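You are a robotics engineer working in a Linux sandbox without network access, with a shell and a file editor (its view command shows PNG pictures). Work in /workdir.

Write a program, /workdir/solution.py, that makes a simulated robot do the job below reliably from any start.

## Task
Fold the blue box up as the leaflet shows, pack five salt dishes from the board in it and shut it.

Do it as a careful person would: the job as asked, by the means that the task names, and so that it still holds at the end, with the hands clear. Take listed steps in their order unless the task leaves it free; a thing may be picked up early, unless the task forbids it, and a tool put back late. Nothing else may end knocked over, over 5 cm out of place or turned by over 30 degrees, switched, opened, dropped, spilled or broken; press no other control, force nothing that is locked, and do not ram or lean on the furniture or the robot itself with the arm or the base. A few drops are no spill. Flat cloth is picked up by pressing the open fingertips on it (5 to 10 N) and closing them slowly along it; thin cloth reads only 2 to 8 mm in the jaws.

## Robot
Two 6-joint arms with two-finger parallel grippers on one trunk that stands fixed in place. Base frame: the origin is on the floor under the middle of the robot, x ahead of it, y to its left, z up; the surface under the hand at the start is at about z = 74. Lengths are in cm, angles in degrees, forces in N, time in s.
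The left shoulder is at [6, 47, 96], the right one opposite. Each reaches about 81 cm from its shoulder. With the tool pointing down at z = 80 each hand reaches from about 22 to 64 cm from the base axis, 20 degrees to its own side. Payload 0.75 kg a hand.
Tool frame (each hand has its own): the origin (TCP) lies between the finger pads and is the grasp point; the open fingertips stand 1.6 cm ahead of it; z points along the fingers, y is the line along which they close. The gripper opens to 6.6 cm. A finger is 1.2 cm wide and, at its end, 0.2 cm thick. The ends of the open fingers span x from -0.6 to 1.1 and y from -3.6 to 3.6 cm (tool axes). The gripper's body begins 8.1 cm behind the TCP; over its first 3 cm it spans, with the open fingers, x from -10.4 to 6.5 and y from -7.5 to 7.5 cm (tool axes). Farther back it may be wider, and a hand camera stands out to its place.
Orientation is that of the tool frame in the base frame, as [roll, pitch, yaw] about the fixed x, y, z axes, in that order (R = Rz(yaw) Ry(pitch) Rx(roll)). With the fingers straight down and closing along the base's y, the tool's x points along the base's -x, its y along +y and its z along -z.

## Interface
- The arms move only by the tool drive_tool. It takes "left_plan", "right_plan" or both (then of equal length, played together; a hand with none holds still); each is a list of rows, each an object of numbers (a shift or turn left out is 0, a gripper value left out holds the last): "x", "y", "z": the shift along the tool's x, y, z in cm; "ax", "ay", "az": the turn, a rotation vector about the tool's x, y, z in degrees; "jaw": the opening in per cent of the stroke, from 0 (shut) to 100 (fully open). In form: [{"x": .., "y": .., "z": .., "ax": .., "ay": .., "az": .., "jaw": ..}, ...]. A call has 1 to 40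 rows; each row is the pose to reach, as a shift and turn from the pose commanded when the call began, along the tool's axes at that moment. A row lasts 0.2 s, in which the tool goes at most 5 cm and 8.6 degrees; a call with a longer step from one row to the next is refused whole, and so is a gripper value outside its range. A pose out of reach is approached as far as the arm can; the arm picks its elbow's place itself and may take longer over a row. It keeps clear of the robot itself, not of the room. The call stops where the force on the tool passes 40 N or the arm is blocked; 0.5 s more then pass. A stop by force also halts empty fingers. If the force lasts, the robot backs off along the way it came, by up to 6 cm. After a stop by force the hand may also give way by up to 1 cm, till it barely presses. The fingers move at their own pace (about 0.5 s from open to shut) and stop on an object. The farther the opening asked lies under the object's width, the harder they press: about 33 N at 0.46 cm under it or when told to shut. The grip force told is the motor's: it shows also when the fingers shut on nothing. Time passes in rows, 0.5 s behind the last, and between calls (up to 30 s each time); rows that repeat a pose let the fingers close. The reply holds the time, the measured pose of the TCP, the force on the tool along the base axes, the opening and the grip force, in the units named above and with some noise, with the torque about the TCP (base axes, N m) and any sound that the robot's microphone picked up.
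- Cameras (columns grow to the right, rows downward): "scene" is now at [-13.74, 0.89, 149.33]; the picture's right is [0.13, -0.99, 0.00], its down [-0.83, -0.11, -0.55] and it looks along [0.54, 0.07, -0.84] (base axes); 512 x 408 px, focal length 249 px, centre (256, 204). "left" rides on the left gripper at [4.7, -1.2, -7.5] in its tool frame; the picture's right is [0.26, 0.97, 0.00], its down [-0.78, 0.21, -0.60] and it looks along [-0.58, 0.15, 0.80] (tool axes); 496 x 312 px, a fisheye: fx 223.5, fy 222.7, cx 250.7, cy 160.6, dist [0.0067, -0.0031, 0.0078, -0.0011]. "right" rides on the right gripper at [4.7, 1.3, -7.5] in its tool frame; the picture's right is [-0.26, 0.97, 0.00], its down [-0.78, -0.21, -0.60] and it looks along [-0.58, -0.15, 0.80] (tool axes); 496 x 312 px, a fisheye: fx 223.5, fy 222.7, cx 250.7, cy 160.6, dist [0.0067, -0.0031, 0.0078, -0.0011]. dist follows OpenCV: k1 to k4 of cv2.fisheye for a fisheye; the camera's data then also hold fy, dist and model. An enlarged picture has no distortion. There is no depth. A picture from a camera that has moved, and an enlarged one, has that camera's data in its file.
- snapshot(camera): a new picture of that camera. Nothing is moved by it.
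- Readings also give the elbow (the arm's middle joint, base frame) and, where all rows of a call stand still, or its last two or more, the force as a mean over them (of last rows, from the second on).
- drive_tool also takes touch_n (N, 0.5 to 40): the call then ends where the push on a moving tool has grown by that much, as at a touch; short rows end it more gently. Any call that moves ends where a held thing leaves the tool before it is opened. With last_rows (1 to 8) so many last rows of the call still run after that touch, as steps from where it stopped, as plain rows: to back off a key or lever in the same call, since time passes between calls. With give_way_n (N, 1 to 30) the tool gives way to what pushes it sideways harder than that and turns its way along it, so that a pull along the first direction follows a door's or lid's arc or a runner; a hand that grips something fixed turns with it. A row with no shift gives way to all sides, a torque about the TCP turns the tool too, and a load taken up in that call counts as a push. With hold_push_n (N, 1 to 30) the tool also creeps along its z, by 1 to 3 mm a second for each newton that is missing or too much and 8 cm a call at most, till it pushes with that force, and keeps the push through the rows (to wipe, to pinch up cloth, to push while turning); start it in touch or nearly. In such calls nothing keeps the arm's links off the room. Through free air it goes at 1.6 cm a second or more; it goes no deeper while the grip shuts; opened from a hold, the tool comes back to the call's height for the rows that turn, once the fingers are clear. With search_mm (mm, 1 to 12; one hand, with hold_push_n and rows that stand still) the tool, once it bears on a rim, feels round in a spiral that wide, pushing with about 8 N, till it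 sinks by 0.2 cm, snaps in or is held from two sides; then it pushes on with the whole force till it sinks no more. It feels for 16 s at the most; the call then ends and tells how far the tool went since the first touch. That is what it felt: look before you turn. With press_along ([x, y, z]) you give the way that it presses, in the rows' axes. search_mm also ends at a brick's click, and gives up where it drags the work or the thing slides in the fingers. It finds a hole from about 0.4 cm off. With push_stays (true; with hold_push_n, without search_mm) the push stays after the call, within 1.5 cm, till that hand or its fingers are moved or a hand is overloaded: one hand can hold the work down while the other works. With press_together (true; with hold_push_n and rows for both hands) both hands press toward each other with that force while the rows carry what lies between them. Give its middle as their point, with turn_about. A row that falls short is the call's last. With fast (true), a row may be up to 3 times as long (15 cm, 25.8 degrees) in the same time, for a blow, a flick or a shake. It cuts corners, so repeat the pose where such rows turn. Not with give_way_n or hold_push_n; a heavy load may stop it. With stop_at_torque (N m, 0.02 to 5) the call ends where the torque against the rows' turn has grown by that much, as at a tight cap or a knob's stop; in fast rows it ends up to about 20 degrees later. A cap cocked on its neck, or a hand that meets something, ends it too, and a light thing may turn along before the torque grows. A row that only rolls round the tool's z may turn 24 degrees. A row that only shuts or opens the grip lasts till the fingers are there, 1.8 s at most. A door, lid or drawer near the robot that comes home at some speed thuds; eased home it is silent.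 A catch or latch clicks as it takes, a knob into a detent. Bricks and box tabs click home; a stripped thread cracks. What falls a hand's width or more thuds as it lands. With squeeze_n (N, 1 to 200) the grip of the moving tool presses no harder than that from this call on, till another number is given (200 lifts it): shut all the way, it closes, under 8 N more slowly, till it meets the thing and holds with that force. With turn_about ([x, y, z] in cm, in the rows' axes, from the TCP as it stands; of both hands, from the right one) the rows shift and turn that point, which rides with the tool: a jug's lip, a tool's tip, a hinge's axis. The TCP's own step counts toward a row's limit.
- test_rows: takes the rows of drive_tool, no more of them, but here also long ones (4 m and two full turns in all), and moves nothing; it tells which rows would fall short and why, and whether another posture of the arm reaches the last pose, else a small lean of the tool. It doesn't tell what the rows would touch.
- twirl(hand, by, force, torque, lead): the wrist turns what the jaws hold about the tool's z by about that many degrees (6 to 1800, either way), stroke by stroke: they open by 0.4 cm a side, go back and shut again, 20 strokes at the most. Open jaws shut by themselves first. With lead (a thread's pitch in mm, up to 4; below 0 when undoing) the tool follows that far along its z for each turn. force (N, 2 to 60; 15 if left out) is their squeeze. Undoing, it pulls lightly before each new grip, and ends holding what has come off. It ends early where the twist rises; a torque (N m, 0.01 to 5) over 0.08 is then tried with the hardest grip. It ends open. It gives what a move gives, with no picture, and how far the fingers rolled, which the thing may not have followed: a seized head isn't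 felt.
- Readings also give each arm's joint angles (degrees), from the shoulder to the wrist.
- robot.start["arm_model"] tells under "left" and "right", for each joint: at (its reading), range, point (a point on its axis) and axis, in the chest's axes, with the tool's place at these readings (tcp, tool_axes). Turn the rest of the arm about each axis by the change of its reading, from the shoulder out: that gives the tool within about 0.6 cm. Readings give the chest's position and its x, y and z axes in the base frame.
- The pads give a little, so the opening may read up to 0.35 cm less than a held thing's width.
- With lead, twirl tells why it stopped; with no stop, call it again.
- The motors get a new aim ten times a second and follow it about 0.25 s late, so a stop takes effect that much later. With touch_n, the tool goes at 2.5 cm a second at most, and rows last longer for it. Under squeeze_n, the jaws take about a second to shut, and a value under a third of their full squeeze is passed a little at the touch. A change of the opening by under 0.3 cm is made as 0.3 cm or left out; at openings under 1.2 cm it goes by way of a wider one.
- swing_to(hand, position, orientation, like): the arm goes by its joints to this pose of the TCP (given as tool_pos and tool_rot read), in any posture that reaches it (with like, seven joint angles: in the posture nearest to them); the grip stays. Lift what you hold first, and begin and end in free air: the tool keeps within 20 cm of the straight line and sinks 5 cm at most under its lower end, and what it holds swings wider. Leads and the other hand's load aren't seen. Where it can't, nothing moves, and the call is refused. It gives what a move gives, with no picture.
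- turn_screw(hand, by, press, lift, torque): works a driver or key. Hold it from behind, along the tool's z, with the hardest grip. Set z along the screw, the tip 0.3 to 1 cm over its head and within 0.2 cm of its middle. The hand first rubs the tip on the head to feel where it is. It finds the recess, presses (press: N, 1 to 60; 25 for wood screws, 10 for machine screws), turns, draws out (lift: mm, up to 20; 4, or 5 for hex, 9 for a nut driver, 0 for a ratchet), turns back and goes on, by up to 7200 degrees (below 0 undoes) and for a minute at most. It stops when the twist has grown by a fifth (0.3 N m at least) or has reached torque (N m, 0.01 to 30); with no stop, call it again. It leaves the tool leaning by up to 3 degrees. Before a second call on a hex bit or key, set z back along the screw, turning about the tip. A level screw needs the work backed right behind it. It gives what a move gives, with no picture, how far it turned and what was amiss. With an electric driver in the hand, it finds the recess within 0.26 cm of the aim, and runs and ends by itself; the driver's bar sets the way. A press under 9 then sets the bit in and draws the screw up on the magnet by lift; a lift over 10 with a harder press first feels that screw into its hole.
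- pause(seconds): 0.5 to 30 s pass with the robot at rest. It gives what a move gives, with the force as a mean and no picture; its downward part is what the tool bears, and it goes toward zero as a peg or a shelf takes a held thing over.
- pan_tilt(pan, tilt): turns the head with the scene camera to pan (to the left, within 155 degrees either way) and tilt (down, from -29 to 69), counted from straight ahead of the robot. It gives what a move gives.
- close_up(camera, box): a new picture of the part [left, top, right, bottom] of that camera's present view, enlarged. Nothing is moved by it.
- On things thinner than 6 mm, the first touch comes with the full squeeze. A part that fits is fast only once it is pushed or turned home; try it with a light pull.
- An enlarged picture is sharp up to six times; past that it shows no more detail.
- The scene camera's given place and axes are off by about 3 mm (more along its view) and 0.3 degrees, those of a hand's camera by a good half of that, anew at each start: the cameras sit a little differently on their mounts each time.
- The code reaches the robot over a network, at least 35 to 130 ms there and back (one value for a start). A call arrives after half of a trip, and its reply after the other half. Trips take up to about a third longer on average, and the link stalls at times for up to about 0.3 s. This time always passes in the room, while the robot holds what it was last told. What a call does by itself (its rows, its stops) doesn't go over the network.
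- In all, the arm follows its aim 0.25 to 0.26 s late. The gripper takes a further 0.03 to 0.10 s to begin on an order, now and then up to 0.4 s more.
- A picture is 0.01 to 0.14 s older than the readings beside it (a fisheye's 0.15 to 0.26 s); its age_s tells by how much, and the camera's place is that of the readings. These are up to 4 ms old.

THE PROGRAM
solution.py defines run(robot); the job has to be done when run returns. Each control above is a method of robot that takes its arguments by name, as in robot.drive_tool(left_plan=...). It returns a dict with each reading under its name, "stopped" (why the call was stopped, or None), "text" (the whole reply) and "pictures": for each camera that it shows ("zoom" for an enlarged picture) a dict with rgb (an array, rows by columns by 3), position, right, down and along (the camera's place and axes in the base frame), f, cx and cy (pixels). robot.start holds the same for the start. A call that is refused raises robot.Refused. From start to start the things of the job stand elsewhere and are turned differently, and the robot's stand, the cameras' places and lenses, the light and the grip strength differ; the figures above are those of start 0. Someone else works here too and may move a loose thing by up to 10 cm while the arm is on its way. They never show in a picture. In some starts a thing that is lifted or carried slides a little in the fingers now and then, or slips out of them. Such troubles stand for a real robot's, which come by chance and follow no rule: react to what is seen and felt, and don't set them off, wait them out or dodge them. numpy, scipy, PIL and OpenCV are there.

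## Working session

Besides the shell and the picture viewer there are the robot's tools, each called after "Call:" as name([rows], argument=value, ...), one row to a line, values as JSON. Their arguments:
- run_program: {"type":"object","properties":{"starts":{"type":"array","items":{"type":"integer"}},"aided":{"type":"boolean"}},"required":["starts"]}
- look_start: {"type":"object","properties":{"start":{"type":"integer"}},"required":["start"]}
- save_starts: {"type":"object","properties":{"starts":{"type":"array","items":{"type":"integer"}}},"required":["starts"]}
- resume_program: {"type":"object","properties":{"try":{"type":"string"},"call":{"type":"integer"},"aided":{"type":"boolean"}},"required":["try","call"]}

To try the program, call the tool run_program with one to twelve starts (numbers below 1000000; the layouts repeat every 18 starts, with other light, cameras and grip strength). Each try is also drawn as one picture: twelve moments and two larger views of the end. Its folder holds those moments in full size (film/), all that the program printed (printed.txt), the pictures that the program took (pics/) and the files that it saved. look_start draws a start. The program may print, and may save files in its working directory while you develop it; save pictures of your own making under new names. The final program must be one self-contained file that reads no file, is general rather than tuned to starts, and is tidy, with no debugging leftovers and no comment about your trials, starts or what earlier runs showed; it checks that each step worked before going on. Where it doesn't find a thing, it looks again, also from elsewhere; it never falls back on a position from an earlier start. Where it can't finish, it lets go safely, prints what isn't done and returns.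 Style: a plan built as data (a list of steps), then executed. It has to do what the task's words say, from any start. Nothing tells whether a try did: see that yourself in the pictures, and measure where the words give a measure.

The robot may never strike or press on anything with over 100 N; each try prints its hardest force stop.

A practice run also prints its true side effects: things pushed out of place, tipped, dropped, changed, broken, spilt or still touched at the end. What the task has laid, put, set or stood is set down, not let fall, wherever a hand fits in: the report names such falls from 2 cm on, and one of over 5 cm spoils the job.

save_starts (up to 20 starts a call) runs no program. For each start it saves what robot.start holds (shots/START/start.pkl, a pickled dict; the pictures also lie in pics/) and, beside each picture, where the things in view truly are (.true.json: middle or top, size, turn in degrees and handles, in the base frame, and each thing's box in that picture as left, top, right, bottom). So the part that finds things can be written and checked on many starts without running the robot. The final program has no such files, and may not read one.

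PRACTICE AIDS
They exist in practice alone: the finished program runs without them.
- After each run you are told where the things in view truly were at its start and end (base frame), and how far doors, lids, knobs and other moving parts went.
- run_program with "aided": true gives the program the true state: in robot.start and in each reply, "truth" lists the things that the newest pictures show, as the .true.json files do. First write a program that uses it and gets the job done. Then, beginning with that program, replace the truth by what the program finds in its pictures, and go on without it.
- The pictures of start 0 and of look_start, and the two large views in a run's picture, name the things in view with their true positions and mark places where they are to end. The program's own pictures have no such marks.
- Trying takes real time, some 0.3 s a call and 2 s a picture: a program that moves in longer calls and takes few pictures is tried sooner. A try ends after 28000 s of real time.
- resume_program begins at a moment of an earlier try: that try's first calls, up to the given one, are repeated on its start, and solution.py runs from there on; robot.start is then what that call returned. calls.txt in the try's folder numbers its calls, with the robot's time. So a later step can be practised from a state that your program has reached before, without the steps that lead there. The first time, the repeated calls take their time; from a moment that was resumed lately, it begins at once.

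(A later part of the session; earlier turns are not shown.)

Call:
run_program(starts=[94,106,75,77,80,89,90,91,92,93,95,102], aided=true)

```text
start 94: the program ran to its end; ended at 1319 s after 614 calls; force stops 1, the hardest at 40 N; side effects: none; picture: runs/124_start94/film.png
truly, at the start (base frame, cm): blue box middle [42.7, -26.0, 74.1], turned -77.0 degrees; salt dish middle [62.4, 6.3, 76.4], turned -91.0 degrees; blue box inside top [42.9, -25.9, 74.3], turned -77.0 degrees; salt dish middle [46.4, 6.6, 76.4], turned -91.0 degrees; salt dish middle [58.2, -1.2, 76.4], turned -91.0 degrees; salt dish middle [54.4, 6.4, 76.4], turned -91.0 degrees; salt dish middle [50.2, -1.1, 76.4], turned -91.0 degrees; blue box front wall middle [34.8, -27.8, 74.1], turned to -0.0 degrees (shut 90.0, open 0.0); blue box wall top middle [32.6, -28.3, 74.1], turned to -0.0 degrees (shut 90.0, open 0.0); blue box inner wall middle [30.4, -28.8, 74.1], turned to 0.0 degrees (shut 90.0, open 0.0); blue box right side middle [46.1, -40.7, 74.1], turned to 0.0 degrees (shut 90.0, open 0.0); blue box back wall middle [50.7, -24.2, 74.1], turned to -0.0 degrees (shut 90.0, open 0.0); blue box right front ear middle [38.0, -42.5, 74.1], turned to 0.0 degrees (shut 90.0, open 0.0); blue box right back ear middle [53.9, -38.9, 74.1], turned to 0.0 degrees (shut 90.0, open 0.0); blue box lid middle [58.1, -22.5, 74.1], turned to -0.0 degrees (shut 90.0, open 0.0); blue box left side middle [39.4, -11.2, 74.1], turned to 0.0 degrees (shut 90.0, open 0.0)
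truly, at the end (base frame, cm): blue box middle [36.2, -13.6, 74.1], turned -178.0 degrees; blue box inside top [36.2, -13.7, 74.3], turned -178.0 degrees; blue box back wall middle [36.4, -19.8, 76.1], turned to 86.7 degrees (shut 90.0, open 0.0); blue box lid middle [36.2, -14.3, 78.0], turned to 93.3 degrees (shut 90.0, open 0.0); orange t-shirt middle [66.4, 33.2, 77.2], its own corners (two of the hem, then the upper outer ends) [[65.9, 41.1, 74.1], [66.9, 33.9, 74.1], [56.6, 28.2, 74.1], [74.1, 38.7, 74.1]], the middle of its top edge [64.2, 24.8, 74.5], 21% lying open; blue box right lid wing middle [23.5, -14.4, 76.6], turned to 90.8 degrees (shut 90.0, open 0.0); blue box left lid wing middle [48.9, -13.6, 76.6], turned to 90.6 degrees (shut 90.0, open 0.0); blue box right side middle [23.1, -14.0, 76.1], turned to 91.8 degrees (shut 90.0, open 0.0); blue box left side middle [49.3, -13.2, 76.1], turned to 90.9 degrees (shut 90.0, open 0.0); blue box lid flap middle [36.0, -8.5, 76.5], turned to 85.9 degrees (shut 90.0, open 0.0); blue box wall top middle [36.0, -7.7, 78.0], turned to 91.3 degrees (shut 90.0, open 0.0); blue box inner wall middle [36.0, -8.1, 76.1], turned to 87.6 degrees (shut 90.0, open 0.0); blue box front wall middle [36.0, -7.4, 76.1], turned to 89.2 degrees (shut 90.0, open 0.0); blue box right front ear middle [25.3, -8.1, 76.0], turned to 89.5 degrees (shut 90.0, open 0.0)
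truly, parts that move: blue box front wall turns from 90 (shut) to 0 (open) degrees: -0 at the start, -0.1 to 90.8 on the way, 89.2 at the end; blue box wall top turns from 90 (shut) to 0 (open) degrees: -0 at the start, -0 to 99 on the way, 91.3 at the end; blue box inner wall turns from 90 (shut) to 0 (open) degrees: 0 at the start, -0.2 to 110.7 on the way, 87.6 at the end; blue box right side turns from 90 (shut) to 0 (open) degrees: 0 at the start, 0 to 160.3 on the way, 91.8 at the end; blue box back wall turns from 90 (shut) to 0 (open) degrees: -0 at the start, -0.3 to 90.6 on the way, 86.7 at the end; blue box right front ear turns from 90 (shut) to 0 (open) degrees: 0 at the start, -77.9 to 149.4 on the way, 89.5 at the end; blue box right back ear turns from 90 (shut) to 0 (open) degrees: 0 at the start, -77.8 to 150.1 on the way, 89.4 at the end; blue box lid turns from 90 (shut) to 0 (open) degrees: -0 at the start, -0.2 to 93.3 on the way, 93.3 at the end

start 106: the program ran to its end; ended at 1322 s after 606 calls; force stops 0; side effects: none; picture: runs/124_start106/film.png
truly, at the start (base frame, cm): blue box middle [32.9, -14.2, 74.1], turned -103.0 degrees; salt dish middle [33.7, 20.9, 76.4], turned -93.0 degrees; blue box inside top [33.1, -14.3, 74.3], turned -103.0 degrees; salt dish middle [41.7, 20.5, 76.4], turned -93.0 degrees; salt dish middle [45.3, 12.7, 76.4], turned -93.0 degrees; salt dish middle [37.3, 13.1, 76.4], turned -93.0 degrees; salt dish middle [49.7, 20.1, 76.4], turned -93.0 degrees; blue box front wall middle [25.0, -12.4, 74.1], turned to -0.0 degrees (shut 90.0, open 0.0); blue box wall top middle [22.8, -11.9, 74.1], turned to -0.0 degrees (shut 90.0, open 0.0); blue box inner wall middle [20.6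, -11.4, 74.1], turned to 0.0 degrees (shut 90.0, open 0.0); board middle [41.5, 16.7, 74.6], turned -93.0 degrees; blue box left front ear middle [28.2, 2.3, 74.1], turned to 0.0 degrees (shut 90.0, open 0.0); blue box left side middle [36.3, 0.5, 74.1], turned to 0.0 degrees (shut 90.0, open 0.0); blue box back wall middle [40.9, -16.0, 74.1], turned to -0.0 degrees (shut 90.0, open 0.0); blue box left back ear middle [44.1, -1.3, 74.1], turned to 0.0 degrees (shut 90.0, open 0.0); blue box right front ear middle [21.6, -27.1, 74.1], turned to 0.0 degrees (shut 90.0, open 0.0)
truly, at the end (base frame, cm): blue box inside top [36.3, -14.5, 74.3], turned -177.0 degrees; orange t-shirt middle [56.4, 48.2, 77.2], its own corners (two of the hem, then the upper outer ends) [[55.9, 56.1, 74.1], [56.8, 48.9, 74.1], [46.6, 43.3, 74.1], [64.1, 53.7, 74.1]], the middle of its top edge [54.2, 39.8, 74.5], 21% lying open; blue box back wall middle [36.6, -20.6, 76.1], turned to 87.0 degrees (shut 90.0, open 0.0); board middle [41.5, 16.7, 74.6], turned -93.0 degrees; blue box lid middle [36.4, -15.1, 77.7], turned to 96.3 degrees (shut 90.0, open 0.0); blue box right lid wing middle [23.7, -15.6, 76.3], turned to 92.0 degrees (shut 90.0, open 0.0); blue box right side middle [23.2, -15.0, 76.1], turned to 91.8 degrees (shut 90.0, open 0.0); blue box left side middle [49.4, -13.6, 76.1], turned to 90.3 degrees (shut 90.0, open 0.0); blue box wall top middle [36.0, -8.5, 78.1], turned to 87.0 degrees (shut 90.0, open 0.0); blue box lid flap middle [36.0, -9.3, 75.9], turned to 83.0 degrees (shut 90.0, open 0.0); blue box inner wall middle [36.0, -8.9, 76.2], turned to 91.9 degrees (shut 90.0, open 0.0); blue box front wall middle [36.0, -8.2, 76.1], turned to 89.2 degrees (shut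 90.0, open 0.0)
truly, parts that move: blue box front wall turns from 90 (shut) to 0 (open) degrees: -0 at the start, -0 to 90.8 on the way, 89.2 at the end; blue box wall top turns from 90 (shut) to 0 (open) degrees: -0 at the start, -0 to 98.7 on the way, 87 at the end; blue box inner wall turns from 90 (shut) to 0 (open) degrees: 0 at the start, 0 to 109 on the way, 91.9 at the end; blue box left front ear turns from 90 (shut) to 0 (open) degrees: 0 at the start, -76.9 to 149.7 on the way, 89.5 at the end; blue box left side turns from 90 (shut) to 0 (open) degrees: 0 at the start, -0.1 to 160 on the way, 90.3 at the end; blue box back wall turns from 90 (shut) to 0 (open) degrees: -0 at the start, -0.5 to 90.7 on the way, 87 at the end; blue box left back ear turns from 90 (shut) to 0 (open) degrees: 0 at the start, -76.9 to 146.4 on the way, 89.3 at the end; blue box right front ear turns from 90 (shut) to 0 (open) degrees: 0 at the start, -76.6 to 150.7 on the way, 89.5 at the end

start 75: the program ran to its end; ended at 1379 s after 621 calls; force stops 0; side effects: none; picture: runs/124_start75/film.png
truly, at the start (base frame, cm): blue box middle [32.8, -27.5, 74.1], turned -71.0 degrees; salt dish middle [31.7, 6.1, 76.4], turned 66.0 degrees; blue box inside top [32.9, -27.4, 74.3], turned -71.0 degrees; salt dish middle [45.8, 8.2, 76.4], turned 66.0 degrees; salt dish middle [46.4, -0.4, 76.4], turned 66.0 degrees; salt dish middle [38.4, 11.4, 76.4], turned 66.0 degrees; salt dish middle [39.1, 2.8, 76.4], turned 66.0 degrees; blue box right back ear middle [45.2, -39.2, 74.1], turned to 0.0 degrees (shut 90.0, open 0.0); blue box back wall middle [40.5, -24.9, 74.1], turned to -0.0 degrees (shut 90.0, open 0.0); blue box right lid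 wing middle [52.4, -35.8, 74.1], turned to 0.0 degrees (shut 90.0, open 0.0); blue box lid middle [47.7, -22.5, 74.1], turned to -0.0 degrees (shut 90.0, open 0.0); blue box right side middle [37.6, -41.8, 74.1], turned to 0.0 degrees (shut 90.0, open 0.0); blue box lid flap middle [54.5, -20.2, 74.1], turned to -0.0 degrees (shut 90.0, open 0.0); board middle [40.6, 6.3, 74.6], turned 66.0 degrees; blue box right front ear middle [29.8, -44.4, 74.1], turned to 0.0 degrees (shut 90.0, open 0.0); blue box front wall middle [25.1, -30.1, 74.1], turned to -0.0 degrees (shut 90.0, open 0.0)
truly, at the end (base frame, cm): blue box inside top [34.9, -15.3, 74.3], turned -178.0 degrees; orange t-shirt middle [56.4, 33.2, 77.2], its own corners (two of the hem, then the upper outer ends) [[55.9, 41.1, 74.1], [56.9, 33.9, 74.1], [46.6, 28.2, 74.1], [64.1, 38.7, 74.1]], the middle of its top edge [54.2, 24.8, 74.5], 21% lying open; blue box back wall middle [35.1, -21.4, 76.1], turned to 86.9 degrees (shut 90.0, open 0.0); blue box lid middle [34.9, -15.9, 77.8], turned to 95.1 degrees (shut 90.0, open 0.0); blue box right lid wing middle [22.3, -16.1, 76.4], turned to 92.2 degrees (shut 90.0, open 0.0); blue box left side middle [48.0, -14.8, 76.1], turned to 90.3 degrees (shut 90.0, open 0.0); blue box right side middle [21.8, -15.6, 76.1], turned to 91.8 degrees (shut 90.0, open 0.0); blue box lid flap middle [34.8, -10.1, 76.1], turned to 84.2 degrees (shut 90.0, open 0.0); blue box wall top middle [34.7, -9.3, 78.1], turned to 88.8 degrees (shut 90.0, open 0.0); blue box inner wall middle [34.7, -9.7, 76.2], turned to 90.1 degrees (shut 90.0, open 0.0); blue box front wall middle [34.7, -9.0, 76.1], turned to 89.2 degrees (shut 90.0, open 0.0); blue box right front ear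 middle [24.1, -9.7, 76.0], turned to 89.5 degrees (shut 90.0, open 0.0)
truly, parts that move: blue box right back ear turns from 90 (shut) to 0 (open) degrees: 0 at the start, -78.3 to 150.8 on the way, 89.4 at the end; blue box back wall turns from 90 (shut) to 0 (open) degrees: -0 at the start, -2.9 to 90.6 on the way, 86.9 at the end; blue box right lid wing turns from 90 (shut) to 0 (open) degrees: 0 at the start, -0.8 to 157.6 on the way, 92.2 at the end; blue box lid turns from 90 (shut) to 0 (open) degrees: -0 at the start, -0.1 to 95.2 on the way, 95.1 at the end; blue box right side turns from 90 (shut) to 0 (open) degrees: 0 at the start, 0 to 160.4 on the way, 91.8 at the end; blue box lid flap turns from 90 (shut) to 0 (open) degrees: -0 at the start, -14.8 to 119.9 on the way, 84.2 at the end; blue box right front ear turns from 90 (shut) to 0 (open) degrees: 0 at the start, -78.4 to 148.5 on the way, 89.5 at the end; blue box front wall turns from 90 (shut) to 0 (open) degrees: -0 at the start, -0.1 to 90.7 on the way, 89.2 at the end

start 77: the program ran to its end; ended at 1271 s after 591 calls; force stops 1, the hardest at 40 N; side effects: none; picture: runs/124_start77/film.png
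truly, at the start (base frame, cm): blue box middle [34.4, -12.7, 74.1], turned -69.0 degrees; salt dish middle [37.8, 14.0, 76.4], turned -90.0 degrees; blue box inside top [34.6, -12.6, 74.3], turned -69.0 degrees; salt dish middle [41.8, 21.5, 76.4], turned -90.0 degrees; salt dish middle [49.8, 21.5, 76.4], turned -90.0 degrees; salt dish middle [45.8, 13.9, 76.4], turned -90.0 degrees; salt dish middle [33.8, 21.6, 76.4], turned -90.0 degrees; blue box back wall middle [42.0, -9.7, 74.1], turned to -0.0 degrees (shut 90.0, open 0.0); blue box front wall middle [26.9, -15.7, 74.1], turned to -0.0 degrees (shut 90.0, open 0.0); blue box wall top middle [24.7, -16.5, 74.1], turned to -0.0 degrees (shut 90.0, open 0.0); blue box left side middle [28.9, 1.4, 74.1], turned to 0.0 degrees (shut 90.0, open 0.0); blue box inner wall middle [22.7, -17.3, 74.1], turned to 0.0 degrees (shut 90.0, open 0.0); blue box left back ear middle [36.4, 4.3, 74.1], turned to 0.0 degrees (shut 90.0, open 0.0); blue box lid middle [49.1, -7.0, 74.1], turned to -0.0 degrees (shut 90.0, open 0.0); blue box left front ear middle [21.2, -1.7, 74.1], turned to 0.0 degrees (shut 90.0, open 0.0); blue box right side middle [40.0, -26.8, 74.1], turned to 0.0 degrees (shut 90.0, open 0.0)
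truly, at the end (base frame, cm): blue box inside top [34.8, -14.4, 74.3], turned -177.0 degrees; orange t-shirt middle [56.4, 48.2, 77.2], its own corners (two of the hem, then the upper outer ends) [[55.9, 56.1, 74.1], [56.9, 48.9, 74.1], [46.6, 43.2, 74.1], [64.1, 53.7, 74.1]], the middle of its top edge [54.2, 39.8, 74.5], 21% lying open; blue box back wall middle [35.2, -20.5, 76.1], turned to 86.9 degrees (shut 90.0, open 0.0); blue box lid middle [34.9, -14.9, 77.9], turned to 94.8 degrees (shut 90.0, open 0.0); board middle [41.8, 17.7, 74.6], turned -90.0 degrees; blue box right lid wing middle [22.2, -15.4, 76.5], turned to 92.9 degrees (shut 90.0, open 0.0); blue box right side middle [21.8, -14.9, 76.1], turned to 91.9 degrees (shut 90.0, open 0.0); blue box left side middle [47.9, -13.5, 76.1], turned to 91.8 degrees (shut 90.0, open 0.0); blue box lid flap middle [34.6, -9.2, 76.2], turned to 84.6 degrees (shut 90.0, open 0.0); blue box wall top middle [34.5, -8.3, 78.1], turned to 87.9 degrees (shut 90.0, open 0.0); blue box inner wall middle [34.5, -8.7, 76.2], turned to 91.1 degrees (shut 90.0, open 0.0); blue box front wall middle [34.5, -8.0, 76.1], turned to 89.2 degrees (shut 90.0, open 0.0)
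truly, parts that move: blue box back wall turns from 90 (shut) to 0 (open) degrees: -0 at the start, -1.1 to 90.7 on the way, 86.9 at the end; blue box front wall turns from 90 (shut) to 0 (open) degrees: -0 at the start, -0.3 to 90.9 on the way, 89.2 at the end; blue box wall top turns from 90 (shut) to 0 (open) degrees: -0 at the start, -0 to 99.1 on the way, 87.9 at the end; blue box left side turns from 90 (shut) to 0 (open) degrees: 0 at the start, 0 to 158.5 on the way, 91.8 at the end; blue box inner wall turns from 90 (shut) to 0 (open) degrees: 0 at the start, -0.2 to 109.9 on the way, 91.1 at the end; blue box left back ear turns from 90 (shut) to 0 (open) degrees: 0 at the start, -72.1 to 153.2 on the way, 89.4 at the end; blue box lid turns from 90 (shut) to 0 (open) degrees: -0 at the start, -0.1 to 94.8 on the way, 94.8 at the end; blue box left front ear turns from 90 (shut) to 0 (open) degrees: 0 at the start, -72.2 to 148.1 on the way, 87.9 at the end

start 80: the program ran to its end; ended at 1276 s after 600 calls; force stops 2, the hardest at 40 N; side effects: none; picture: runs/124_start80/film.png
truly, at the start (base frame, cm): blue box middle [35.4, -13.8, 74.1], turned -86.0 degrees; salt dish middle [46.4, 22.6, 76.4], turned -100.0 degrees; blue box inside top [35.6, -13.8, 74.3], turned -86.0 degrees; salt dish middle [33.2, 17.3, 76.4], turned -100.0 degrees; salt dish middle [38.5, 24.0, 76.4], turned -100.0 degrees; salt dish middle [41.1, 15.8, 76.4], turned -100.0 degrees; salt dish middle [30.6, 25.5, 76.4], turned -100.0 degrees; blue box left side middle [34.2, 1.3, 74.1], turned to 0.0 degrees (shut 90.0, open 0.0); blue box front wall middle [27.3, -14.4, 74.1], turned to -0.0 degrees (shut 90.0, open 0.0); blue box back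 wall middle [43.5, -13.1, 74.1], turned to -0.0 degrees (shut 90.0, open 0.0); board middle [37.8, 20.3, 74.6], turned -100.0 degrees; blue box wall top middle [25.0, -14.6, 74.1], turned to -0.0 degrees (shut 90.0, open 0.0); blue box left front ear middle [26.0, 0.6, 74.1], turned to 0.0 degrees (shut 90.0, open 0.0); blue box left back ear middle [42.3, 1.9, 74.1], turned to 0.0 degrees (shut 90.0, open 0.0); blue box inner wall middle [22.8, -14.8, 74.1], turned to 0.0 degrees (shut 90.0, open 0.0); blue box lid middle [51.1, -12.5, 74.1], turned to -0.0 degrees (shut 90.0, open 0.0)
truly, at the end (base frame, cm): blue box inside top [36.7, -14.5, 74.3], turned -177.0 degrees; orange t-shirt middle [56.4, 48.2, 77.2], its own corners (two of the hem, then the upper outer ends) [[55.9, 56.1, 74.1], [56.9, 48.9, 74.1], [46.6, 43.2, 74.1], [64.1, 53.7, 74.1]], the middle of its top edge [54.2, 39.8, 74.5], 21% lying open; blue box back wall middle [37.0, -20.6, 76.1], turned to 87.0 degrees (shut 90.0, open 0.0); board middle [37.8, 20.3, 74.6], turned -100.0 degrees; blue box lid middle [36.7, -15.0, 77.7], turned to 96.3 degrees (shut 90.0, open 0.0); blue box right lid wing middle [24.0, -15.5, 76.3], turned to 90.2 degrees (shut 90.0, open 0.0); blue box right side middle [23.6, -15.0, 76.1], turned to 91.8 degrees (shut 90.0, open 0.0); blue box left side middle [49.7, -13.7, 76.1], turned to 91.4 degrees (shut 90.0, open 0.0); blue box wall top middle [36.4, -8.5, 78.1], turned to 88.0 degrees (shut 90.0, open 0.0); blue box lid flap middle [36.4, -9.3, 75.9], turned to 83.0 degrees (shut 90.0, open 0.0); blue box inner wall middle [36.4, -8.9, 76.2], turned to 90.9 degrees (shut 90.0, open 0.0); blue box front wall middle [36.3, -8.2, 76.1], turned to 89.2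 degrees (shut 90.0, open 0.0)
truly, parts that move: blue box left side turns from 90 (shut) to 0 (open) degrees: 0 at the start, 0 to 150.7 on the way, 91.4 at the end; blue box front wall turns from 90 (shut) to 0 (open) degrees: -0 at the start, -0.1 to 90.9 on the way, 89.2 at the end; blue box back wall turns from 90 (shut) to 0 (open) degrees: -0 at the start, -0.2 to 90.6 on the way, 87 at the end; blue box wall top turns from 90 (shut) to 0 (open) degrees: -0 at the start, -0 to 99 on the way, 88 at the end; blue box left front ear turns from 90 (shut) to 0 (open) degrees: 0 at the start, -46.1 to 145.7 on the way, 89.5 at the end; blue box left back ear turns from 90 (shut) to 0 (open) degrees: 0 at the start, -46.1 to 146.2 on the way, 89.4 at the end; blue box inner wall turns from 90 (shut) to 0 (open) degrees: 0 at the start, 0 to 110 on the way, 90.9 at the end; blue box lid turns from 90 (shut) to 0 (open) degrees: -0 at the start, -0.1 to 96.3 on the way, 96.3 at the end

start 89: the program ran to its end; ended at 1403 s after 680 calls; force stops 6, the hardest at 40 N; side effects: none; picture: runs/124_start89/film.png
truly, at the start (base frame, cm): blue box middle [32.8, -13.0, 74.1], turned -105.0 degrees; salt dish middle [56.8, 19.6, 76.4], turned -73.0 degrees; blue box inside top [32.9, -13.1, 74.3], turned -105.0 degrees; salt dish middle [43.1, 23.4, 76.4], turned -73.0 degrees; salt dish middle [58.4, 28.1, 76.4], turned -73.0 degrees; salt dish middle [49.2, 17.3, 76.4], turned -73.0 degrees; salt dish middle [50.8, 25.8, 76.4], turned -73.0 degrees; blue box back wall middle [40.6, -15.2, 74.1], turned to -0.0 degrees (shut 90.0, open 0.0); blue box front wall middle [24.9, -10.8, 74.1], turned to -0.0 degrees (shut 90.0, open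 0.0); blue box left side middle [36.8, 1.6, 74.1], turned to 0.0 degrees (shut 90.0, open 0.0); blue box wall top middle [22.7, -10.2, 74.1], turned to -0.0 degrees (shut 90.0, open 0.0); blue box left back ear middle [44.6, -0.6, 74.1], turned to 0.0 degrees (shut 90.0, open 0.0); blue box inner wall middle [20.6, -9.6, 74.1], turned to -0.0 degrees (shut 90.0, open 0.0); blue box left front ear middle [28.9, 3.7, 74.1], turned to 0.0 degrees (shut 90.0, open 0.0); blue box lid middle [47.9, -17.2, 74.1], turned to -0.0 degrees (shut 90.0, open 0.0); blue box left lid wing middle [51.9, -3.7, 74.1], turned to 0.0 degrees (shut 90.0, open 0.0)
truly, at the end (base frame, cm): blue box inside top [35.6, -13.1, 74.3], turned 179.0 degrees; orange t-shirt middle [61.4, 48.2, 77.2], its own corners (two of the hem, then the upper outer ends) [[60.9, 56.1, 74.1], [61.8, 48.9, 74.1], [51.6, 43.3, 74.1], [69.1, 53.7, 74.1]], the middle of its top edge [59.2, 39.8, 74.5], 21% lying open; blue box back wall middle [35.5, -19.2, 76.1], turned to 87.0 degrees (shut 90.0, open 0.0); board middle [51.9, 22.1, 74.6], turned -73.0 degrees; blue box lid middle [35.6, -13.6, 77.7], turned to 96.2 degrees (shut 90.0, open 0.0); blue box left side middle [48.8, -13.2, 76.1], turned to 90.1 degrees (shut 90.0, open 0.0); blue box right lid wing middle [22.9, -13.2, 76.3], turned to 89.5 degrees (shut 90.0, open 0.0); blue box right side middle [22.5, -12.6, 76.1], turned to 90.8 degrees (shut 90.0, open 0.0); blue box wall top middle [35.8, -7.1, 78.1], turned to 90.2 degrees (shut 90.0, open 0.0); blue box lid flap middle [35.7, -7.9, 75.9], turned to 83.1 degrees (shut 90.0, open 0.0); blue box inner wall middle [35.7, -7.5, 76.2], turned to 88.8 degrees (shut 90.0, open 0.0); blue box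 front wall middle [35.8, -6.7, 76.1], turned to 89.2 degrees (shut 90.0, open 0.0)
truly, parts that move: blue box back wall turns from 90 (shut) to 0 (open) degrees: -0 at the start, -1.2 to 90.6 on the way, 87 at the end; blue box front wall turns from 90 (shut) to 0 (open) degrees: -0 at the start, -0.5 to 90.9 on the way, 89.2 at the end; blue box left side turns from 90 (shut) to 0 (open) degrees: 0 at the start, 0 to 160 on the way, 90.1 at the end; blue box wall top turns from 90 (shut) to 0 (open) degrees: -0 at the start, -0 to 98.8 on the way, 90.2 at the end; blue box left back ear turns from 90 (shut) to 0 (open) degrees: 0 at the start, -76.9 to 144.6 on the way, 89.3 at the end; blue box inner wall turns from 90 (shut) to 0 (open) degrees: -0 at the start, -0 to 107.7 on the way, 88.8 at the end; blue box left front ear turns from 90 (shut) to 0 (open) degrees: 0 at the start, -76.9 to 148.6 on the way, 89.5 at the end; blue box lid turns from 90 (shut) to 0 (open) degrees: -0 at the start, -0.2 to 96.3 on the way, 96.2 at the end

start 90: the program ran to its end; ended at 1306 s after 608 calls; force stops 1, the hardest at 40 N; side effects: none; picture: runs/124_start90/film.png
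truly, at the start (base frame, cm): blue box middle [29.3, -13.0, 74.1], turned -102.0 degrees; salt dish middle [41.1, 11.5, 76.4], turned -103.0 degrees; blue box inside top [29.5, -13.1, 74.3], turned -102.0 degrees; salt dish middle [31.0, 21.6, 76.4], turned -103.0 degrees; salt dish middle [46.6, 18.1, 76.4], turned -103.0 degrees; salt dish middle [33.3, 13.3, 76.4], turned -103.0 degrees; salt dish middle [38.8, 19.8, 76.4], turned -103.0 degrees; blue box left side middle [32.3, 1.8, 74.1], turned to 0.0 degrees (shut 90.0, open 0.0); blue box left front ear middle [24.3, 3.4, 74.1], turned to 0.0 degrees (shut 90.0, open 0.0); blue box front wall middle [21.3, -11.4, 74.1], turned to -0.0 degrees (shut 90.0, open 0.0); blue box wall top middle [19.1, -10.9, 74.1], turned to -0.0 degrees (shut 90.0, open 0.0); blue box inner wall middle [16.9, -10.5, 74.1], turned to -0.0 degrees (shut 90.0, open 0.0); blue box left back ear middle [40.2, 0.1, 74.1], turned to 0.0 degrees (shut 90.0, open 0.0); blue box back wall middle [37.2, -14.7, 74.1], turned to -0.0 degrees (shut 90.0, open 0.0); blue box left lid wing middle [47.8, -2.5, 74.1], turned to 0.0 degrees (shut 90.0, open 0.0); blue box lid middle [44.7, -16.2, 74.1], turned to -0.0 degrees (shut 90.0, open 0.0)
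truly, at the end (base frame, cm): blue box inside top [35.0, -12.6, 74.3], turned -179.0 degrees; orange t-shirt middle [56.4, 43.2, 77.2], its own corners (two of the hem, then the upper outer ends) [[55.9, 51.1, 74.1], [56.8, 43.9, 74.1], [46.6, 38.3, 74.1], [64.1, 48.7, 74.1]], the middle of its top edge [54.2, 34.8, 74.5], 21% lying open; blue box back wall middle [35.1, -18.7, 76.1], turned to 86.8 degrees (shut 90.0, open 0.0); board middle [38.0, 16.1, 74.6], turned -103.0 degrees; blue box lid middle [35.1, -13.2, 77.9], turned to 94.4 degrees (shut 90.0, open 0.0); blue box right lid wing middle [22.4, -13.1, 76.5], turned to 92.0 degrees (shut 90.0, open 0.0); blue box left side middle [48.2, -12.2, 76.1], turned to 90.4 degrees (shut 90.0, open 0.0); blue box right side middle [21.9, -12.7, 76.1], turned to 91.0 degrees (shut 90.0, open 0.0); blue box lid flap middle [35.0, -7.4, 76.3], turned to 84.9 degrees (shut 90.0, open 0.0); blue box wall top middle [34.9, -6.6, 78.1], turned to 89.1 degrees (shut 90.0, open 0.0); blue box inner wall middle [35.0, -7.0, 76.2], turned to 89.9 degrees (shut 90.0, open 0.0)
truly, parts that move: blue box left side turns from 90 (shut) to 0 (open) degrees: 0 at the start, -0.1 to 153.5 on the way, 90.4 at the end; blue box left front ear turns from 90 (shut) to 0 (open) degrees: 0 at the start, -56 to 147.9 on the way, 89.5 at the end; blue box front wall turns from 90 (shut) to 0 (open) degrees: -0 at the start, -0.1 to 90.9 on the way, 89.2 at the end; blue box wall top turns from 90 (shut) to 0 (open) degrees: -0 at the start, -0.1 to 98.7 on the way, 89.1 at the end; blue box inner wall turns from 90 (shut) to 0 (open) degrees: -0 at the start, -0.2 to 109.8 on the way, 89.9 at the end; blue box left back ear turns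 from 90 (shut) to 0 (open) degrees: 0 at the start, -56 to 146.3 on the way, 89.3 at the end; blue box back wall turns from 90 (shut) to 0 (open) degrees: -0 at the start, -0.4 to 90.6 on the way, 86.8 at the end; blue box left lid wing turns from 90 (shut) to 0 (open) degrees: 0 at the start, -1.6 to 154.4 on the way, 91.1 at the end

start 91: the program ran to its end; ended at 1271 s after 600 calls; force stops 1, the hardest at 40 N; side effects: none; picture: runs/124_start91/film.png
truly, at the start (base frame, cm): blue box middle [31.0, -17.6, 74.1], turned -81.0 degrees; salt dish middle [49.5, 17.0, 76.4], turned -90.0 degrees; blue box inside top [31.2, -17.5, 74.3], turned -81.0 degrees; salt dish middle [37.5, 9.4, 76.4], turned -90.0 degrees; salt dish middle [45.5, 9.4, 76.4], turned -90.0 degrees; salt dish middle [41.5, 17.0, 76.4], turned -90.0 degrees; salt dish middle [33.5, 17.0, 76.4], turned -90.0 degrees; blue box back wall middle [39.0, -16.3, 74.1], turned to -0.0 degrees (shut 90.0, open 0.0); blue box lid middle [46.6, -15.2, 74.1], turned to -0.0 degrees (shut 90.0, open 0.0); blue box left back ear middle [36.7, -1.4, 74.1], turned to 0.0 degrees (shut 90.0, open 0.0); blue box lid flap middle [53.7, -14.1, 74.1], turned to -0.0 degrees (shut 90.0, open 0.0); blue box left lid wing middle [44.7, -1.2, 74.1], turned to 0.0 degrees (shut 90.0, open 0.0); blue box left side middle [28.7, -2.6, 74.1], turned to 0.0 degrees (shut 90.0, open 0.0); blue box front wall middle [23.0, -18.8, 74.1], turned to -0.0 degrees (shut 90.0, open 0.0); blue box right back ear middle [41.3, -31.2, 74.1], turned to 0.0 degrees (shut 90.0, open 0.0); blue box right lid wing middle [49.0, -29.1, 74.1], turned to 0.0 degrees (shut 90.0, open 0.0)
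truly, at the end (base frame, cm): blue box inside top [35.2, -12.8, 74.3], turned 179.0 degrees; orange t-shirt middle [56.4, 43.2, 77.2], its own corners (two of the hem, then the upper outer ends) [[55.9, 51.1, 74.1], [56.8, 43.9, 74.1], [46.6, 38.3, 74.1], [64.1, 48.7, 74.1]], the middle of its top edge [54.2, 34.8, 74.5], 21% lying open; blue box back wall middle [35.1, -18.8, 76.1], turned to 86.9 degrees (shut 90.0, open 0.0); blue box lid middle [35.1, -13.3, 77.8], turned to 95.2 degrees (shut 90.0, open 0.0); board middle [41.5, 13.2, 74.6], turned -90.0 degrees; blue box right lid wing middle [22.5, -12.9, 76.4], turned to 90.4 degrees (shut 90.0, open 0.0); blue box left side middle [48.3, -12.7, 76.1], turned to 90.5 degrees (shut 90.0, open 0.0); blue box right side middle [22.1, -12.4, 76.1], turned to 91.9 degrees (shut 90.0, open 0.0); blue box lid flap middle [35.2, -7.6, 76.1], turned to 84.2 degrees (shut 90.0, open 0.0); blue box wall top middle [35.2, -6.7, 78.1], turned to 88.2 degrees (shut 90.0, open 0.0); blue box inner wall middle [35.2, -7.1, 76.2], turned to 90.7 degrees (shut 90.0, open 0.0); blue box front wall middle [35.2, -6.4, 76.1], turned to 89.2 degrees (shut 90.0, open 0.0)
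truly, parts that move: blue box back wall turns from 90 (shut) to 0 (open) degrees: -0 at the start, -1.1 to 90.6 on the way, 86.9 at the end; blue box lid turns from 90 (shut) to 0 (open) degrees: -0 at the start, -0.4 to 95.2 on the way, 95.2 at the end; blue box left back ear turns from 90 (shut) to 0 (open) degrees: 0 at the start, -76.9 to 149.3 on the way, 89.3 at the end; blue box lid flap turns from 90 (shut) to 0 (open) degrees: -0 at the start, -13.5 to 116.1 on the way, 84.2 at the end; blue box left lid wing turns from 90 (shut) to 0 (open) degrees: 0 at the start, -1.4 to 156.5 on the way, 92 at the end; blue box left side turns from 90 (shut) to 0 (open) degrees: 0 at the start, 0 to 160 on the way, 90.5 at the end; blue box front wall turns from 90 (shut) to 0 (open) degrees: -0 at the start, -0.1 to 90.7 on the way, 89.2 at the end; blue box right back ear turns from 90 (shut) to 0 (open) degrees: 0 at the start, -78.9 to 149.6 on the way, 89.4 at the end

start 92: the program ran to its end; ended at 1342 s after 620 calls; force stops 1, the hardest at 40 N; side effects: none; picture: runs/124_start92/film.png
truly, at the start (base frame, cm): blue box middle [36.1, -12.8, 74.1], turned -76.0 degrees; salt dish middle [43.6, 13.5, 76.4], turned -92.0 degrees; blue box inside top [36.2, -12.7, 74.3], turned -76.0 degrees; salt dish middle [39.9, 21.3, 76.4], turned -92.0 degrees; salt dish middle [47.9, 21.0, 76.4], turned -92.0 degrees; salt dish middle [55.9, 20.7, 76.4], turned -92.0 degrees; salt dish middle [51.6, 13.2, 76.4], turned -92.0 degrees; blue box back wall middle [43.9, -10.8, 74.1], turned to -0.0 degrees (shut 90.0, open 0.0); blue box front wall middle [28.2, -14.8, 74.1], turned to -0.0 degrees (shut 90.0, open 0.0); blue box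 left side middle [32.4, 1.9, 74.1], turned to 0.0 degrees (shut 90.0, open 0.0); blue box wall top middle [26.0, -15.3, 74.1], turned to -0.0 degrees (shut 90.0, open 0.0); blue box left back ear middle [40.2, 3.8, 74.1], turned to 0.0 degrees (shut 90.0, open 0.0); blue box left front ear middle [24.4, -0.2, 74.1], turned to 0.0 degrees (shut 90.0, open 0.0); blue box inner wall middle [23.8, -15.9, 74.1], turned to 0.0 degrees (shut 90.0, open 0.0); blue box lid middle [51.3, -8.9, 74.1], turned to -0.0 degrees (shut 90.0, open 0.0); board middle [47.7, 17.2, 74.6], turned -92.0 degrees
truly, at the end (base frame, cm): blue box inside top [36.0, -14.7, 74.3], turned -176.0 degrees; orange t-shirt middle [61.4, 48.2, 77.2], its own corners (two of the hem, then the upper outer ends) [[60.9, 56.1, 74.1], [61.8, 48.9, 74.1], [51.6, 43.3, 74.1], [69.1, 53.7, 74.1]], the middle of its top edge [59.2, 39.8, 74.5], 21% lying open; blue box back wall middle [36.4, -20.8, 76.1], turned to 87.0 degrees (shut 90.0, open 0.0); blue box lid middle [36.1, -15.2, 77.7], turned to 96.3 degrees (shut 90.0, open 0.0); blue box right lid wing middle [23.4, -15.9, 76.3], turned to 90.9 degrees (shut 90.0, open 0.0); board middle [47.7, 17.2, 74.6], turned -92.0 degrees; blue box right side middle [22.9, -15.4, 76.1], turned to 91.1 degrees (shut 90.0, open 0.0); blue box left side middle [49.1, -13.6, 76.1], turned to 91.1 degrees (shut 90.0, open 0.0); blue box wall top middle [35.6, -8.7, 78.1], turned to 86.4 degrees (shut 90.0, open 0.0); blue box lid flap middle [35.7, -9.5, 75.9], turned to 83.0 degrees (shut 90.0, open 0.0); blue box inner wall middle [35.6, -9.1, 76.2], turned to 92.5 degrees (shut 90.0, open 0.0); blue box front wall middle [35.6, -8.3, 76.1], turned to 89.2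 degrees (shut 90.0, open 0.0)
truly, parts that move: blue box back wall turns from 90 (shut) to 0 (open) degrees: -0 at the start, -0.6 to 90.6 on the way, 87 at the end; blue box front wall turns from 90 (shut) to 0 (open) degrees: -0 at the start, -0.1 to 90.8 on the way, 89.2 at the end; blue box left side turns from 90 (shut) to 0 (open) degrees: 0 at the start, -0.1 to 155.9 on the way, 91.1 at the end; blue box wall top turns from 90 (shut) to 0 (open) degrees: -0 at the start, -0 to 98.6 on the way, 86.4 at the end; blue box left back ear turns from 90 (shut) to 0 (open) degrees: 0 at the start, -64 to 146.3 on the way, 89.3 at the end; blue box left front ear turns from 90 (shut) to 0 (open) degrees: 0 at the start, -64 to 143.9 on the way, 89.5 at the end; blue box inner wall turns from 90 (shut) to 0 (open) degrees: 0 at the start, -0.2 to 110 on the way, 92.5 at the end; blue box lid turns from 90 (shut) to 0 (open) degrees: -0 at the start, -0.2 to 96.3 on the way, 96.3 at the end

start 93: the program ran to its end; ended at 1423 s after 639 calls; force stops 1, the hardest at 40 N; side effects: none; picture: runs/124_start93/film.png
truly, at the start (base frame, cm): blue box middle [32.8, -27.5, 74.1], turned -71.0 degrees; salt dish middle [31.7, 6.1, 76.4], turned 66.0 degrees; blue box inside top [32.9, -27.4, 74.3], turned -71.0 degrees; salt dish middle [45.8, 8.2, 76.4], turned 66.0 degrees; salt dish middle [46.4, -0.4, 76.4], turned 66.0 degrees; salt dish middle [38.4, 11.4, 76.4], turned 66.0 degrees; salt dish middle [39.1, 2.8, 76.4], turned 66.0 degrees; board middle [40.6, 6.3, 74.6], turned 66.0 degrees; blue box back wall middle [40.5, -24.9, 74.1], turned to -0.0 degrees (shut 90.0, open 0.0); blue box left back ear middle [35.6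, -10.6, 74.1], turned to 0.0 degrees (shut 90.0, open 0.0); blue box left lid wing middle [43.4, -9.0, 74.1], turned to 0.0 degrees (shut 90.0, open 0.0); blue box lid middle [47.7, -22.5, 74.1], turned to -0.0 degrees (shut 90.0, open 0.0); blue box left side middle [27.9, -13.2, 74.1], turned to 0.0 degrees (shut 90.0, open 0.0); blue box front wall middle [25.1, -30.1, 74.1], turned to -0.0 degrees (shut 90.0, open 0.0); blue box right back ear middle [45.2, -39.2, 74.1], turned to 0.0 degrees (shut 90.0, open 0.0); blue box right side middle [37.6, -41.8, 74.1], turned to 0.0 degrees (shut 90.0, open 0.0)
truly, at the end (base frame, cm): blue box inside top [35.1, -14.0, 74.3], turned -177.0 degrees; orange t-shirt middle [56.4, 33.2, 77.2], its own corners (two of the hem, then the upper outer ends) [[55.9, 41.1, 74.1], [56.9, 33.9, 74.1], [46.6, 28.2, 74.1], [64.1, 38.7, 74.1]], the middle of its top edge [54.2, 24.8, 74.5], 21% lying open; blue box back wall middle [35.4, -20.1, 76.1], turned to 86.9 degrees (shut 90.0, open 0.0); blue box lid middle [35.1, -14.5, 77.9], turned to 95.0 degrees (shut 90.0, open 0.0); blue box right lid wing middle [22.5, -14.9, 76.4], turned to 91.4 degrees (shut 90.0, open 0.0); blue box left lid wing middle [47.8, -13.8, 76.4], turned to 90.4 degrees (shut 90.0, open 0.0); blue box right side middle [22.0, -14.4, 76.1], turned to 91.8 degrees (shut 90.0, open 0.0); blue box left side middle [48.2, -13.2, 76.1], turned to 91.0 degrees (shut 90.0, open 0.0); blue box lid flap middle [34.9, -8.8, 76.1], turned to 84.3 degrees (shut 90.0, open 0.0); blue box wall top middle [34.8, -8.0, 78.1], turned to 89.5 degrees (shut 90.0, open 0.0); blue box inner wall middle [34.9, -8.3, 76.2], turned to 89.5 degrees (shut 90.0, open 0.0);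 blue box front wall middle [34.8, -7.6, 76.1], turned to 89.2 degrees (shut 90.0, open 0.0); blue box right front ear middle [24.2, -8.4, 76.0], turned to 89.5 degrees (shut 90.0, open 0.0)
truly, parts that move: blue box back wall turns from 90 (shut) to 0 (open) degrees: -0 at the start, -0.5 to 90.6 on the way, 86.9 at the end; blue box left back ear turns from 90 (shut) to 0 (open) degrees: 0 at the start, -62.8 to 149.6 on the way, 89.3 at the end; blue box left lid wing turns from 90 (shut) to 0 (open) degrees: 0 at the start, -0.6 to 153.2 on the way, 90.4 at the end; blue box lid turns from 90 (shut) to 0 (open) degrees: -0 at the start, -0.6 to 95.1 on the way, 95 at the end; blue box left side turns from 90 (shut) to 0 (open) degrees: 0 at the start, -0.1 to 155.6 on the way, 91 at the end; blue box front wall turns from 90 (shut) to 0 (open) degrees: -0 at the start, -0.1 to 90.9 on the way, 89.2 at the end; blue box right back ear turns from 90 (shut) to 0 (open) degrees: 0 at the start, -76.8 to 152 on the way, 89.4 at the end; blue box right side turns from 90 (shut) to 0 (open) degrees: 0 at the start, 0 to 159.9 on the way, 91.8 at the end

start 95: the program ran to its end; ended at 1306 s after 603 calls; force stops 1, the hardest at 40 N; side effects: none; picture: runs/124_start95/film.png
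truly, at the start (base frame, cm): blue box middle [34.4, -12.7, 74.1], turned -69.0 degrees; salt dish middle [37.8, 14.0, 76.4], turned -90.0 degrees; blue box inside top [34.6, -12.6, 74.3], turned -69.0 degrees; salt dish middle [41.8, 21.6, 76.4], turned -90.0 degrees; salt dish middle [49.8, 21.5, 76.4], turned -90.0 degrees; salt dish middle [45.8, 13.9, 76.4], turned -90.0 degrees; salt dish middle [33.8, 21.6, 76.4], turned -90.0 degrees; blue box back wall middle [42.0, -9.7, 74.1], turned to -0.0 degrees (shut 90.0, open 0.0); board middle [41.8, 17.8, 74.6], turned -90.0 degrees; blue box left side middle [28.9, 1.4, 74.1], turned to 0.0 degrees (shut 90.0, open 0.0); blue box front wall middle [26.9, -15.7, 74.1], turned to -0.0 degrees (shut 90.0, open 0.0); blue box left back ear middle [36.4, 4.3, 74.1], turned to 0.0 degrees (shut 90.0, open 0.0); blue box wall top middle [24.7, -16.5, 74.1], turned to -0.0 degrees (shut 90.0, open 0.0); blue box lid middle [49.1, -6.9, 74.1], turned to -0.0 degrees (shut 90.0, open 0.0); blue box left front ear middle [21.2, -1.7, 74.1], turned to 0.0 degrees (shut 90.0, open 0.0); blue box inner wall middle [22.7, -17.3, 74.1], turned to 0.0 degrees (shut 90.0, open 0.0)
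truly, at the end (base frame, cm): blue box inside top [34.7, -12.8, 74.3], turned -178.0 degrees; orange t-shirt middle [56.4, 48.2, 77.2], its own corners (two of the hem, then the upper outer ends) [[55.9, 56.1, 74.1], [56.8, 48.9, 74.1], [46.6, 43.3, 74.1], [64.1, 53.7, 74.1]], the middle of its top edge [54.2, 39.8, 74.5], 21% lying open; blue box back wall middle [34.9, -18.9, 76.1], turned to 87.0 degrees (shut 90.0, open 0.0); board middle [41.8, 17.8, 74.6], turned -90.0 degrees; blue box lid middle [34.7, -13.4, 77.8], turned to 95.8 degrees (shut 90.0, open 0.0); blue box right lid wing middle [22.0, -13.6, 76.3], turned to 89.1 degrees (shut 90.0, open 0.0); blue box right side middle [21.6, -13.1, 76.1], turned to 91.8 degrees (shut 90.0, open 0.0); blue box left side middle [47.8, -12.2, 76.1], turned to 90.8 degrees (shut 90.0, open 0.0); blue box lid flap middle [34.5, -7.6, 76.0], turned to 83.5 degrees (shut 90.0, open 0.0); blue box wall top middle [34.5, -6.8, 78.1], turned to 87.8 degrees (shut 90.0, open 0.0); blue box inner wall middle [34.5, -7.2, 76.2], turned to 91.2 degrees (shut 90.0, open 0.0); blue box front wall middle [34.5, -6.5, 76.1], turned to 89.2 degrees (shut 90.0, open 0.0)
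truly, parts that move: blue box back wall turns from 90 (shut) to 0 (open) degrees: -0 at the start, -0.5 to 90.6 on the way, 87 at the end; blue box left side turns from 90 (shut) to 0 (open) degrees: 0 at the start, 0 to 159.6 on the way, 90.8 at the end; blue box front wall turns from 90 (shut) to 0 (open) degrees: -0 at the start, -0.1 to 90.8 on the way, 89.2 at the end; blue box left back ear turns from 90 (shut) to 0 (open) degrees: 0 at the start, -75.7 to 151.8 on the way, 89.3 at the end; blue box wall top turns from 90 (shut) to 0 (open) degrees: -0 at the start, -0 to 98.8 on the way, 87.8 at the end; blue box lid turns from 90 (shut) to 0 (open) degrees: -0 at the start, -0.4 to 95.8 on the way, 95.8 at the end; blue box left front ear turns from 90 (shut) to 0 (open) degrees: 0 at the start, -75.7 to 147.1 on the way, 87.2 at the end; blue box inner wall turns from 90 (shut) to 0 (open) degrees: 0 at the start, -0.2 to 109.3 on the way, 91.2 at the end

start 102: the program ran to its end; ended at 1328 s after 609 calls; force stops 1, the hardest at 40 N; side effects: none; picture: runs/124_start102/film.png
truly, at the start (base frame, cm): blue box middle [34.4, -23.1, 74.1], turned -119.0 degrees; salt dish middle [41.2, 11.1, 76.4], turned -89.0 degrees; blue box inside top [34.6, -23.2, 74.3], turned -119.0 degrees; salt dish middle [49.2, 11.2, 76.4], turned -89.0 degrees; salt dish middle [37.3, 3.4, 76.4], turned -89.0 degrees; salt dish middle [45.3, 3.5, 76.4], turned -89.0 degrees; salt dish middle [33.2, 11.0, 76.4], turned -89.0 degrees; board middle [41.3, 7.3, 74.6], turned -89.0 degrees; blue box front wall middle [27.3, -19.1, 74.1], turned to -0.0 degrees (shut 90.0, open 0.0); blue box wall top middle [25.3, -18.0, 74.1], turned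 to -0.0 degrees (shut 90.0, open 0.0); blue box inner wall middle [23.4, -16.9, 74.1], turned to 0.0 degrees (shut 90.0, open 0.0); blue box left front ear middle [34.7, -5.9, 74.1], turned to 0.0 degrees (shut 90.0, open 0.0); blue box left side middle [41.8, -9.9, 74.1], turned to 0.0 degrees (shut 90.0, open 0.0); blue box back wall middle [41.5, -27.1, 74.1], turned to -0.0 degrees (shut 90.0, open 0.0); blue box left back ear middle [48.8, -13.9, 74.1], turned to 0.0 degrees (shut 90.0, open 0.0); blue box right front ear middle [19.8, -32.2, 74.1], turned to 0.0 degrees (shut 90.0, open 0.0)
truly, at the end (base frame, cm): blue box inside top [34.9, -13.2, 74.3], turned -180.0 degrees; orange t-shirt middle [56.4, 38.2, 77.2], its own corners (two of the hem, then the upper outer ends) [[55.9, 46.1, 74.1], [56.9, 38.9, 74.1], [46.6, 33.2, 74.1], [64.1, 43.7, 74.1]], the middle of its top edge [54.2, 29.8, 74.5], 21% lying open; blue box back wall middle [35.0, -19.3, 76.1], turned to 86.9 degrees (shut 90.0, open 0.0); blue box lid middle [34.9, -13.7, 77.9], turned to 94.6 degrees (shut 90.0, open 0.0); blue box left lid wing middle [47.6, -13.4, 76.5], turned to 89.6 degrees (shut 90.0, open 0.0); blue box right lid wing middle [22.2, -13.6, 76.5], turned to 90.8 degrees (shut 90.0, open 0.0); blue box left side middle [48.1, -12.9, 76.1], turned to 90.0 degrees (shut 90.0, open 0.0); blue box right side middle [21.8, -13.1, 76.1], turned to 91.8 degrees (shut 90.0, open 0.0); blue box lid flap middle [34.9, -8.0, 76.2], turned to 84.7 degrees (shut 90.0, open 0.0); blue box wall top middle [34.9, -7.2, 78.1], turned to 87.9 degrees (shut 90.0, open 0.0); blue box inner wall middle [34.9, -7.5, 76.2], turned to 91.0 degrees (shut 90.0, open 0.0); blue box front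 wall middle [34.9, -6.8, 76.1], turned to 89.2 degrees (shut 90.0, open 0.0); board middle [41.3, 7.3, 74.6], turned -91.0 degrees
truly, parts that move: blue box front wall turns from 90 (shut) to 0 (open) degrees: -0 at the start, -1.5 to 90.9 on the way, 89.2 at the end; blue box wall top turns from 90 (shut) to 0 (open) degrees: -0 at the start, -0 to 99.1 on the way, 87.9 at the end; blue box inner wall turns from 90 (shut) to 0 (open) degrees: 0 at the start, 0 to 109.7 on the way, 91 at the end; blue box left front ear turns from 90 (shut) to 0 (open) degrees: 0 at the start, -75.5 to 146.6 on the way, 89.5 at the end; blue box left side turns from 90 (shut) to 0 (open) degrees: 0 at the start, -0.1 to 159.5 on the way, 90 at the end; blue box back wall turns from 90 (shut) to 0 (open) degrees: -0 at the start, -1.5 to 90.6 on the way, 86.9 at the end; blue box left back ear turns from 90 (shut) to 0 (open) degrees: 0 at the start, -75.5 to 141.6 on the way, 89.3 at the end; blue box right front ear turns from 90 (shut) to 0 (open) degrees: 0 at the start, -78.9 to 148.3 on the way, 89.5 at the end
```

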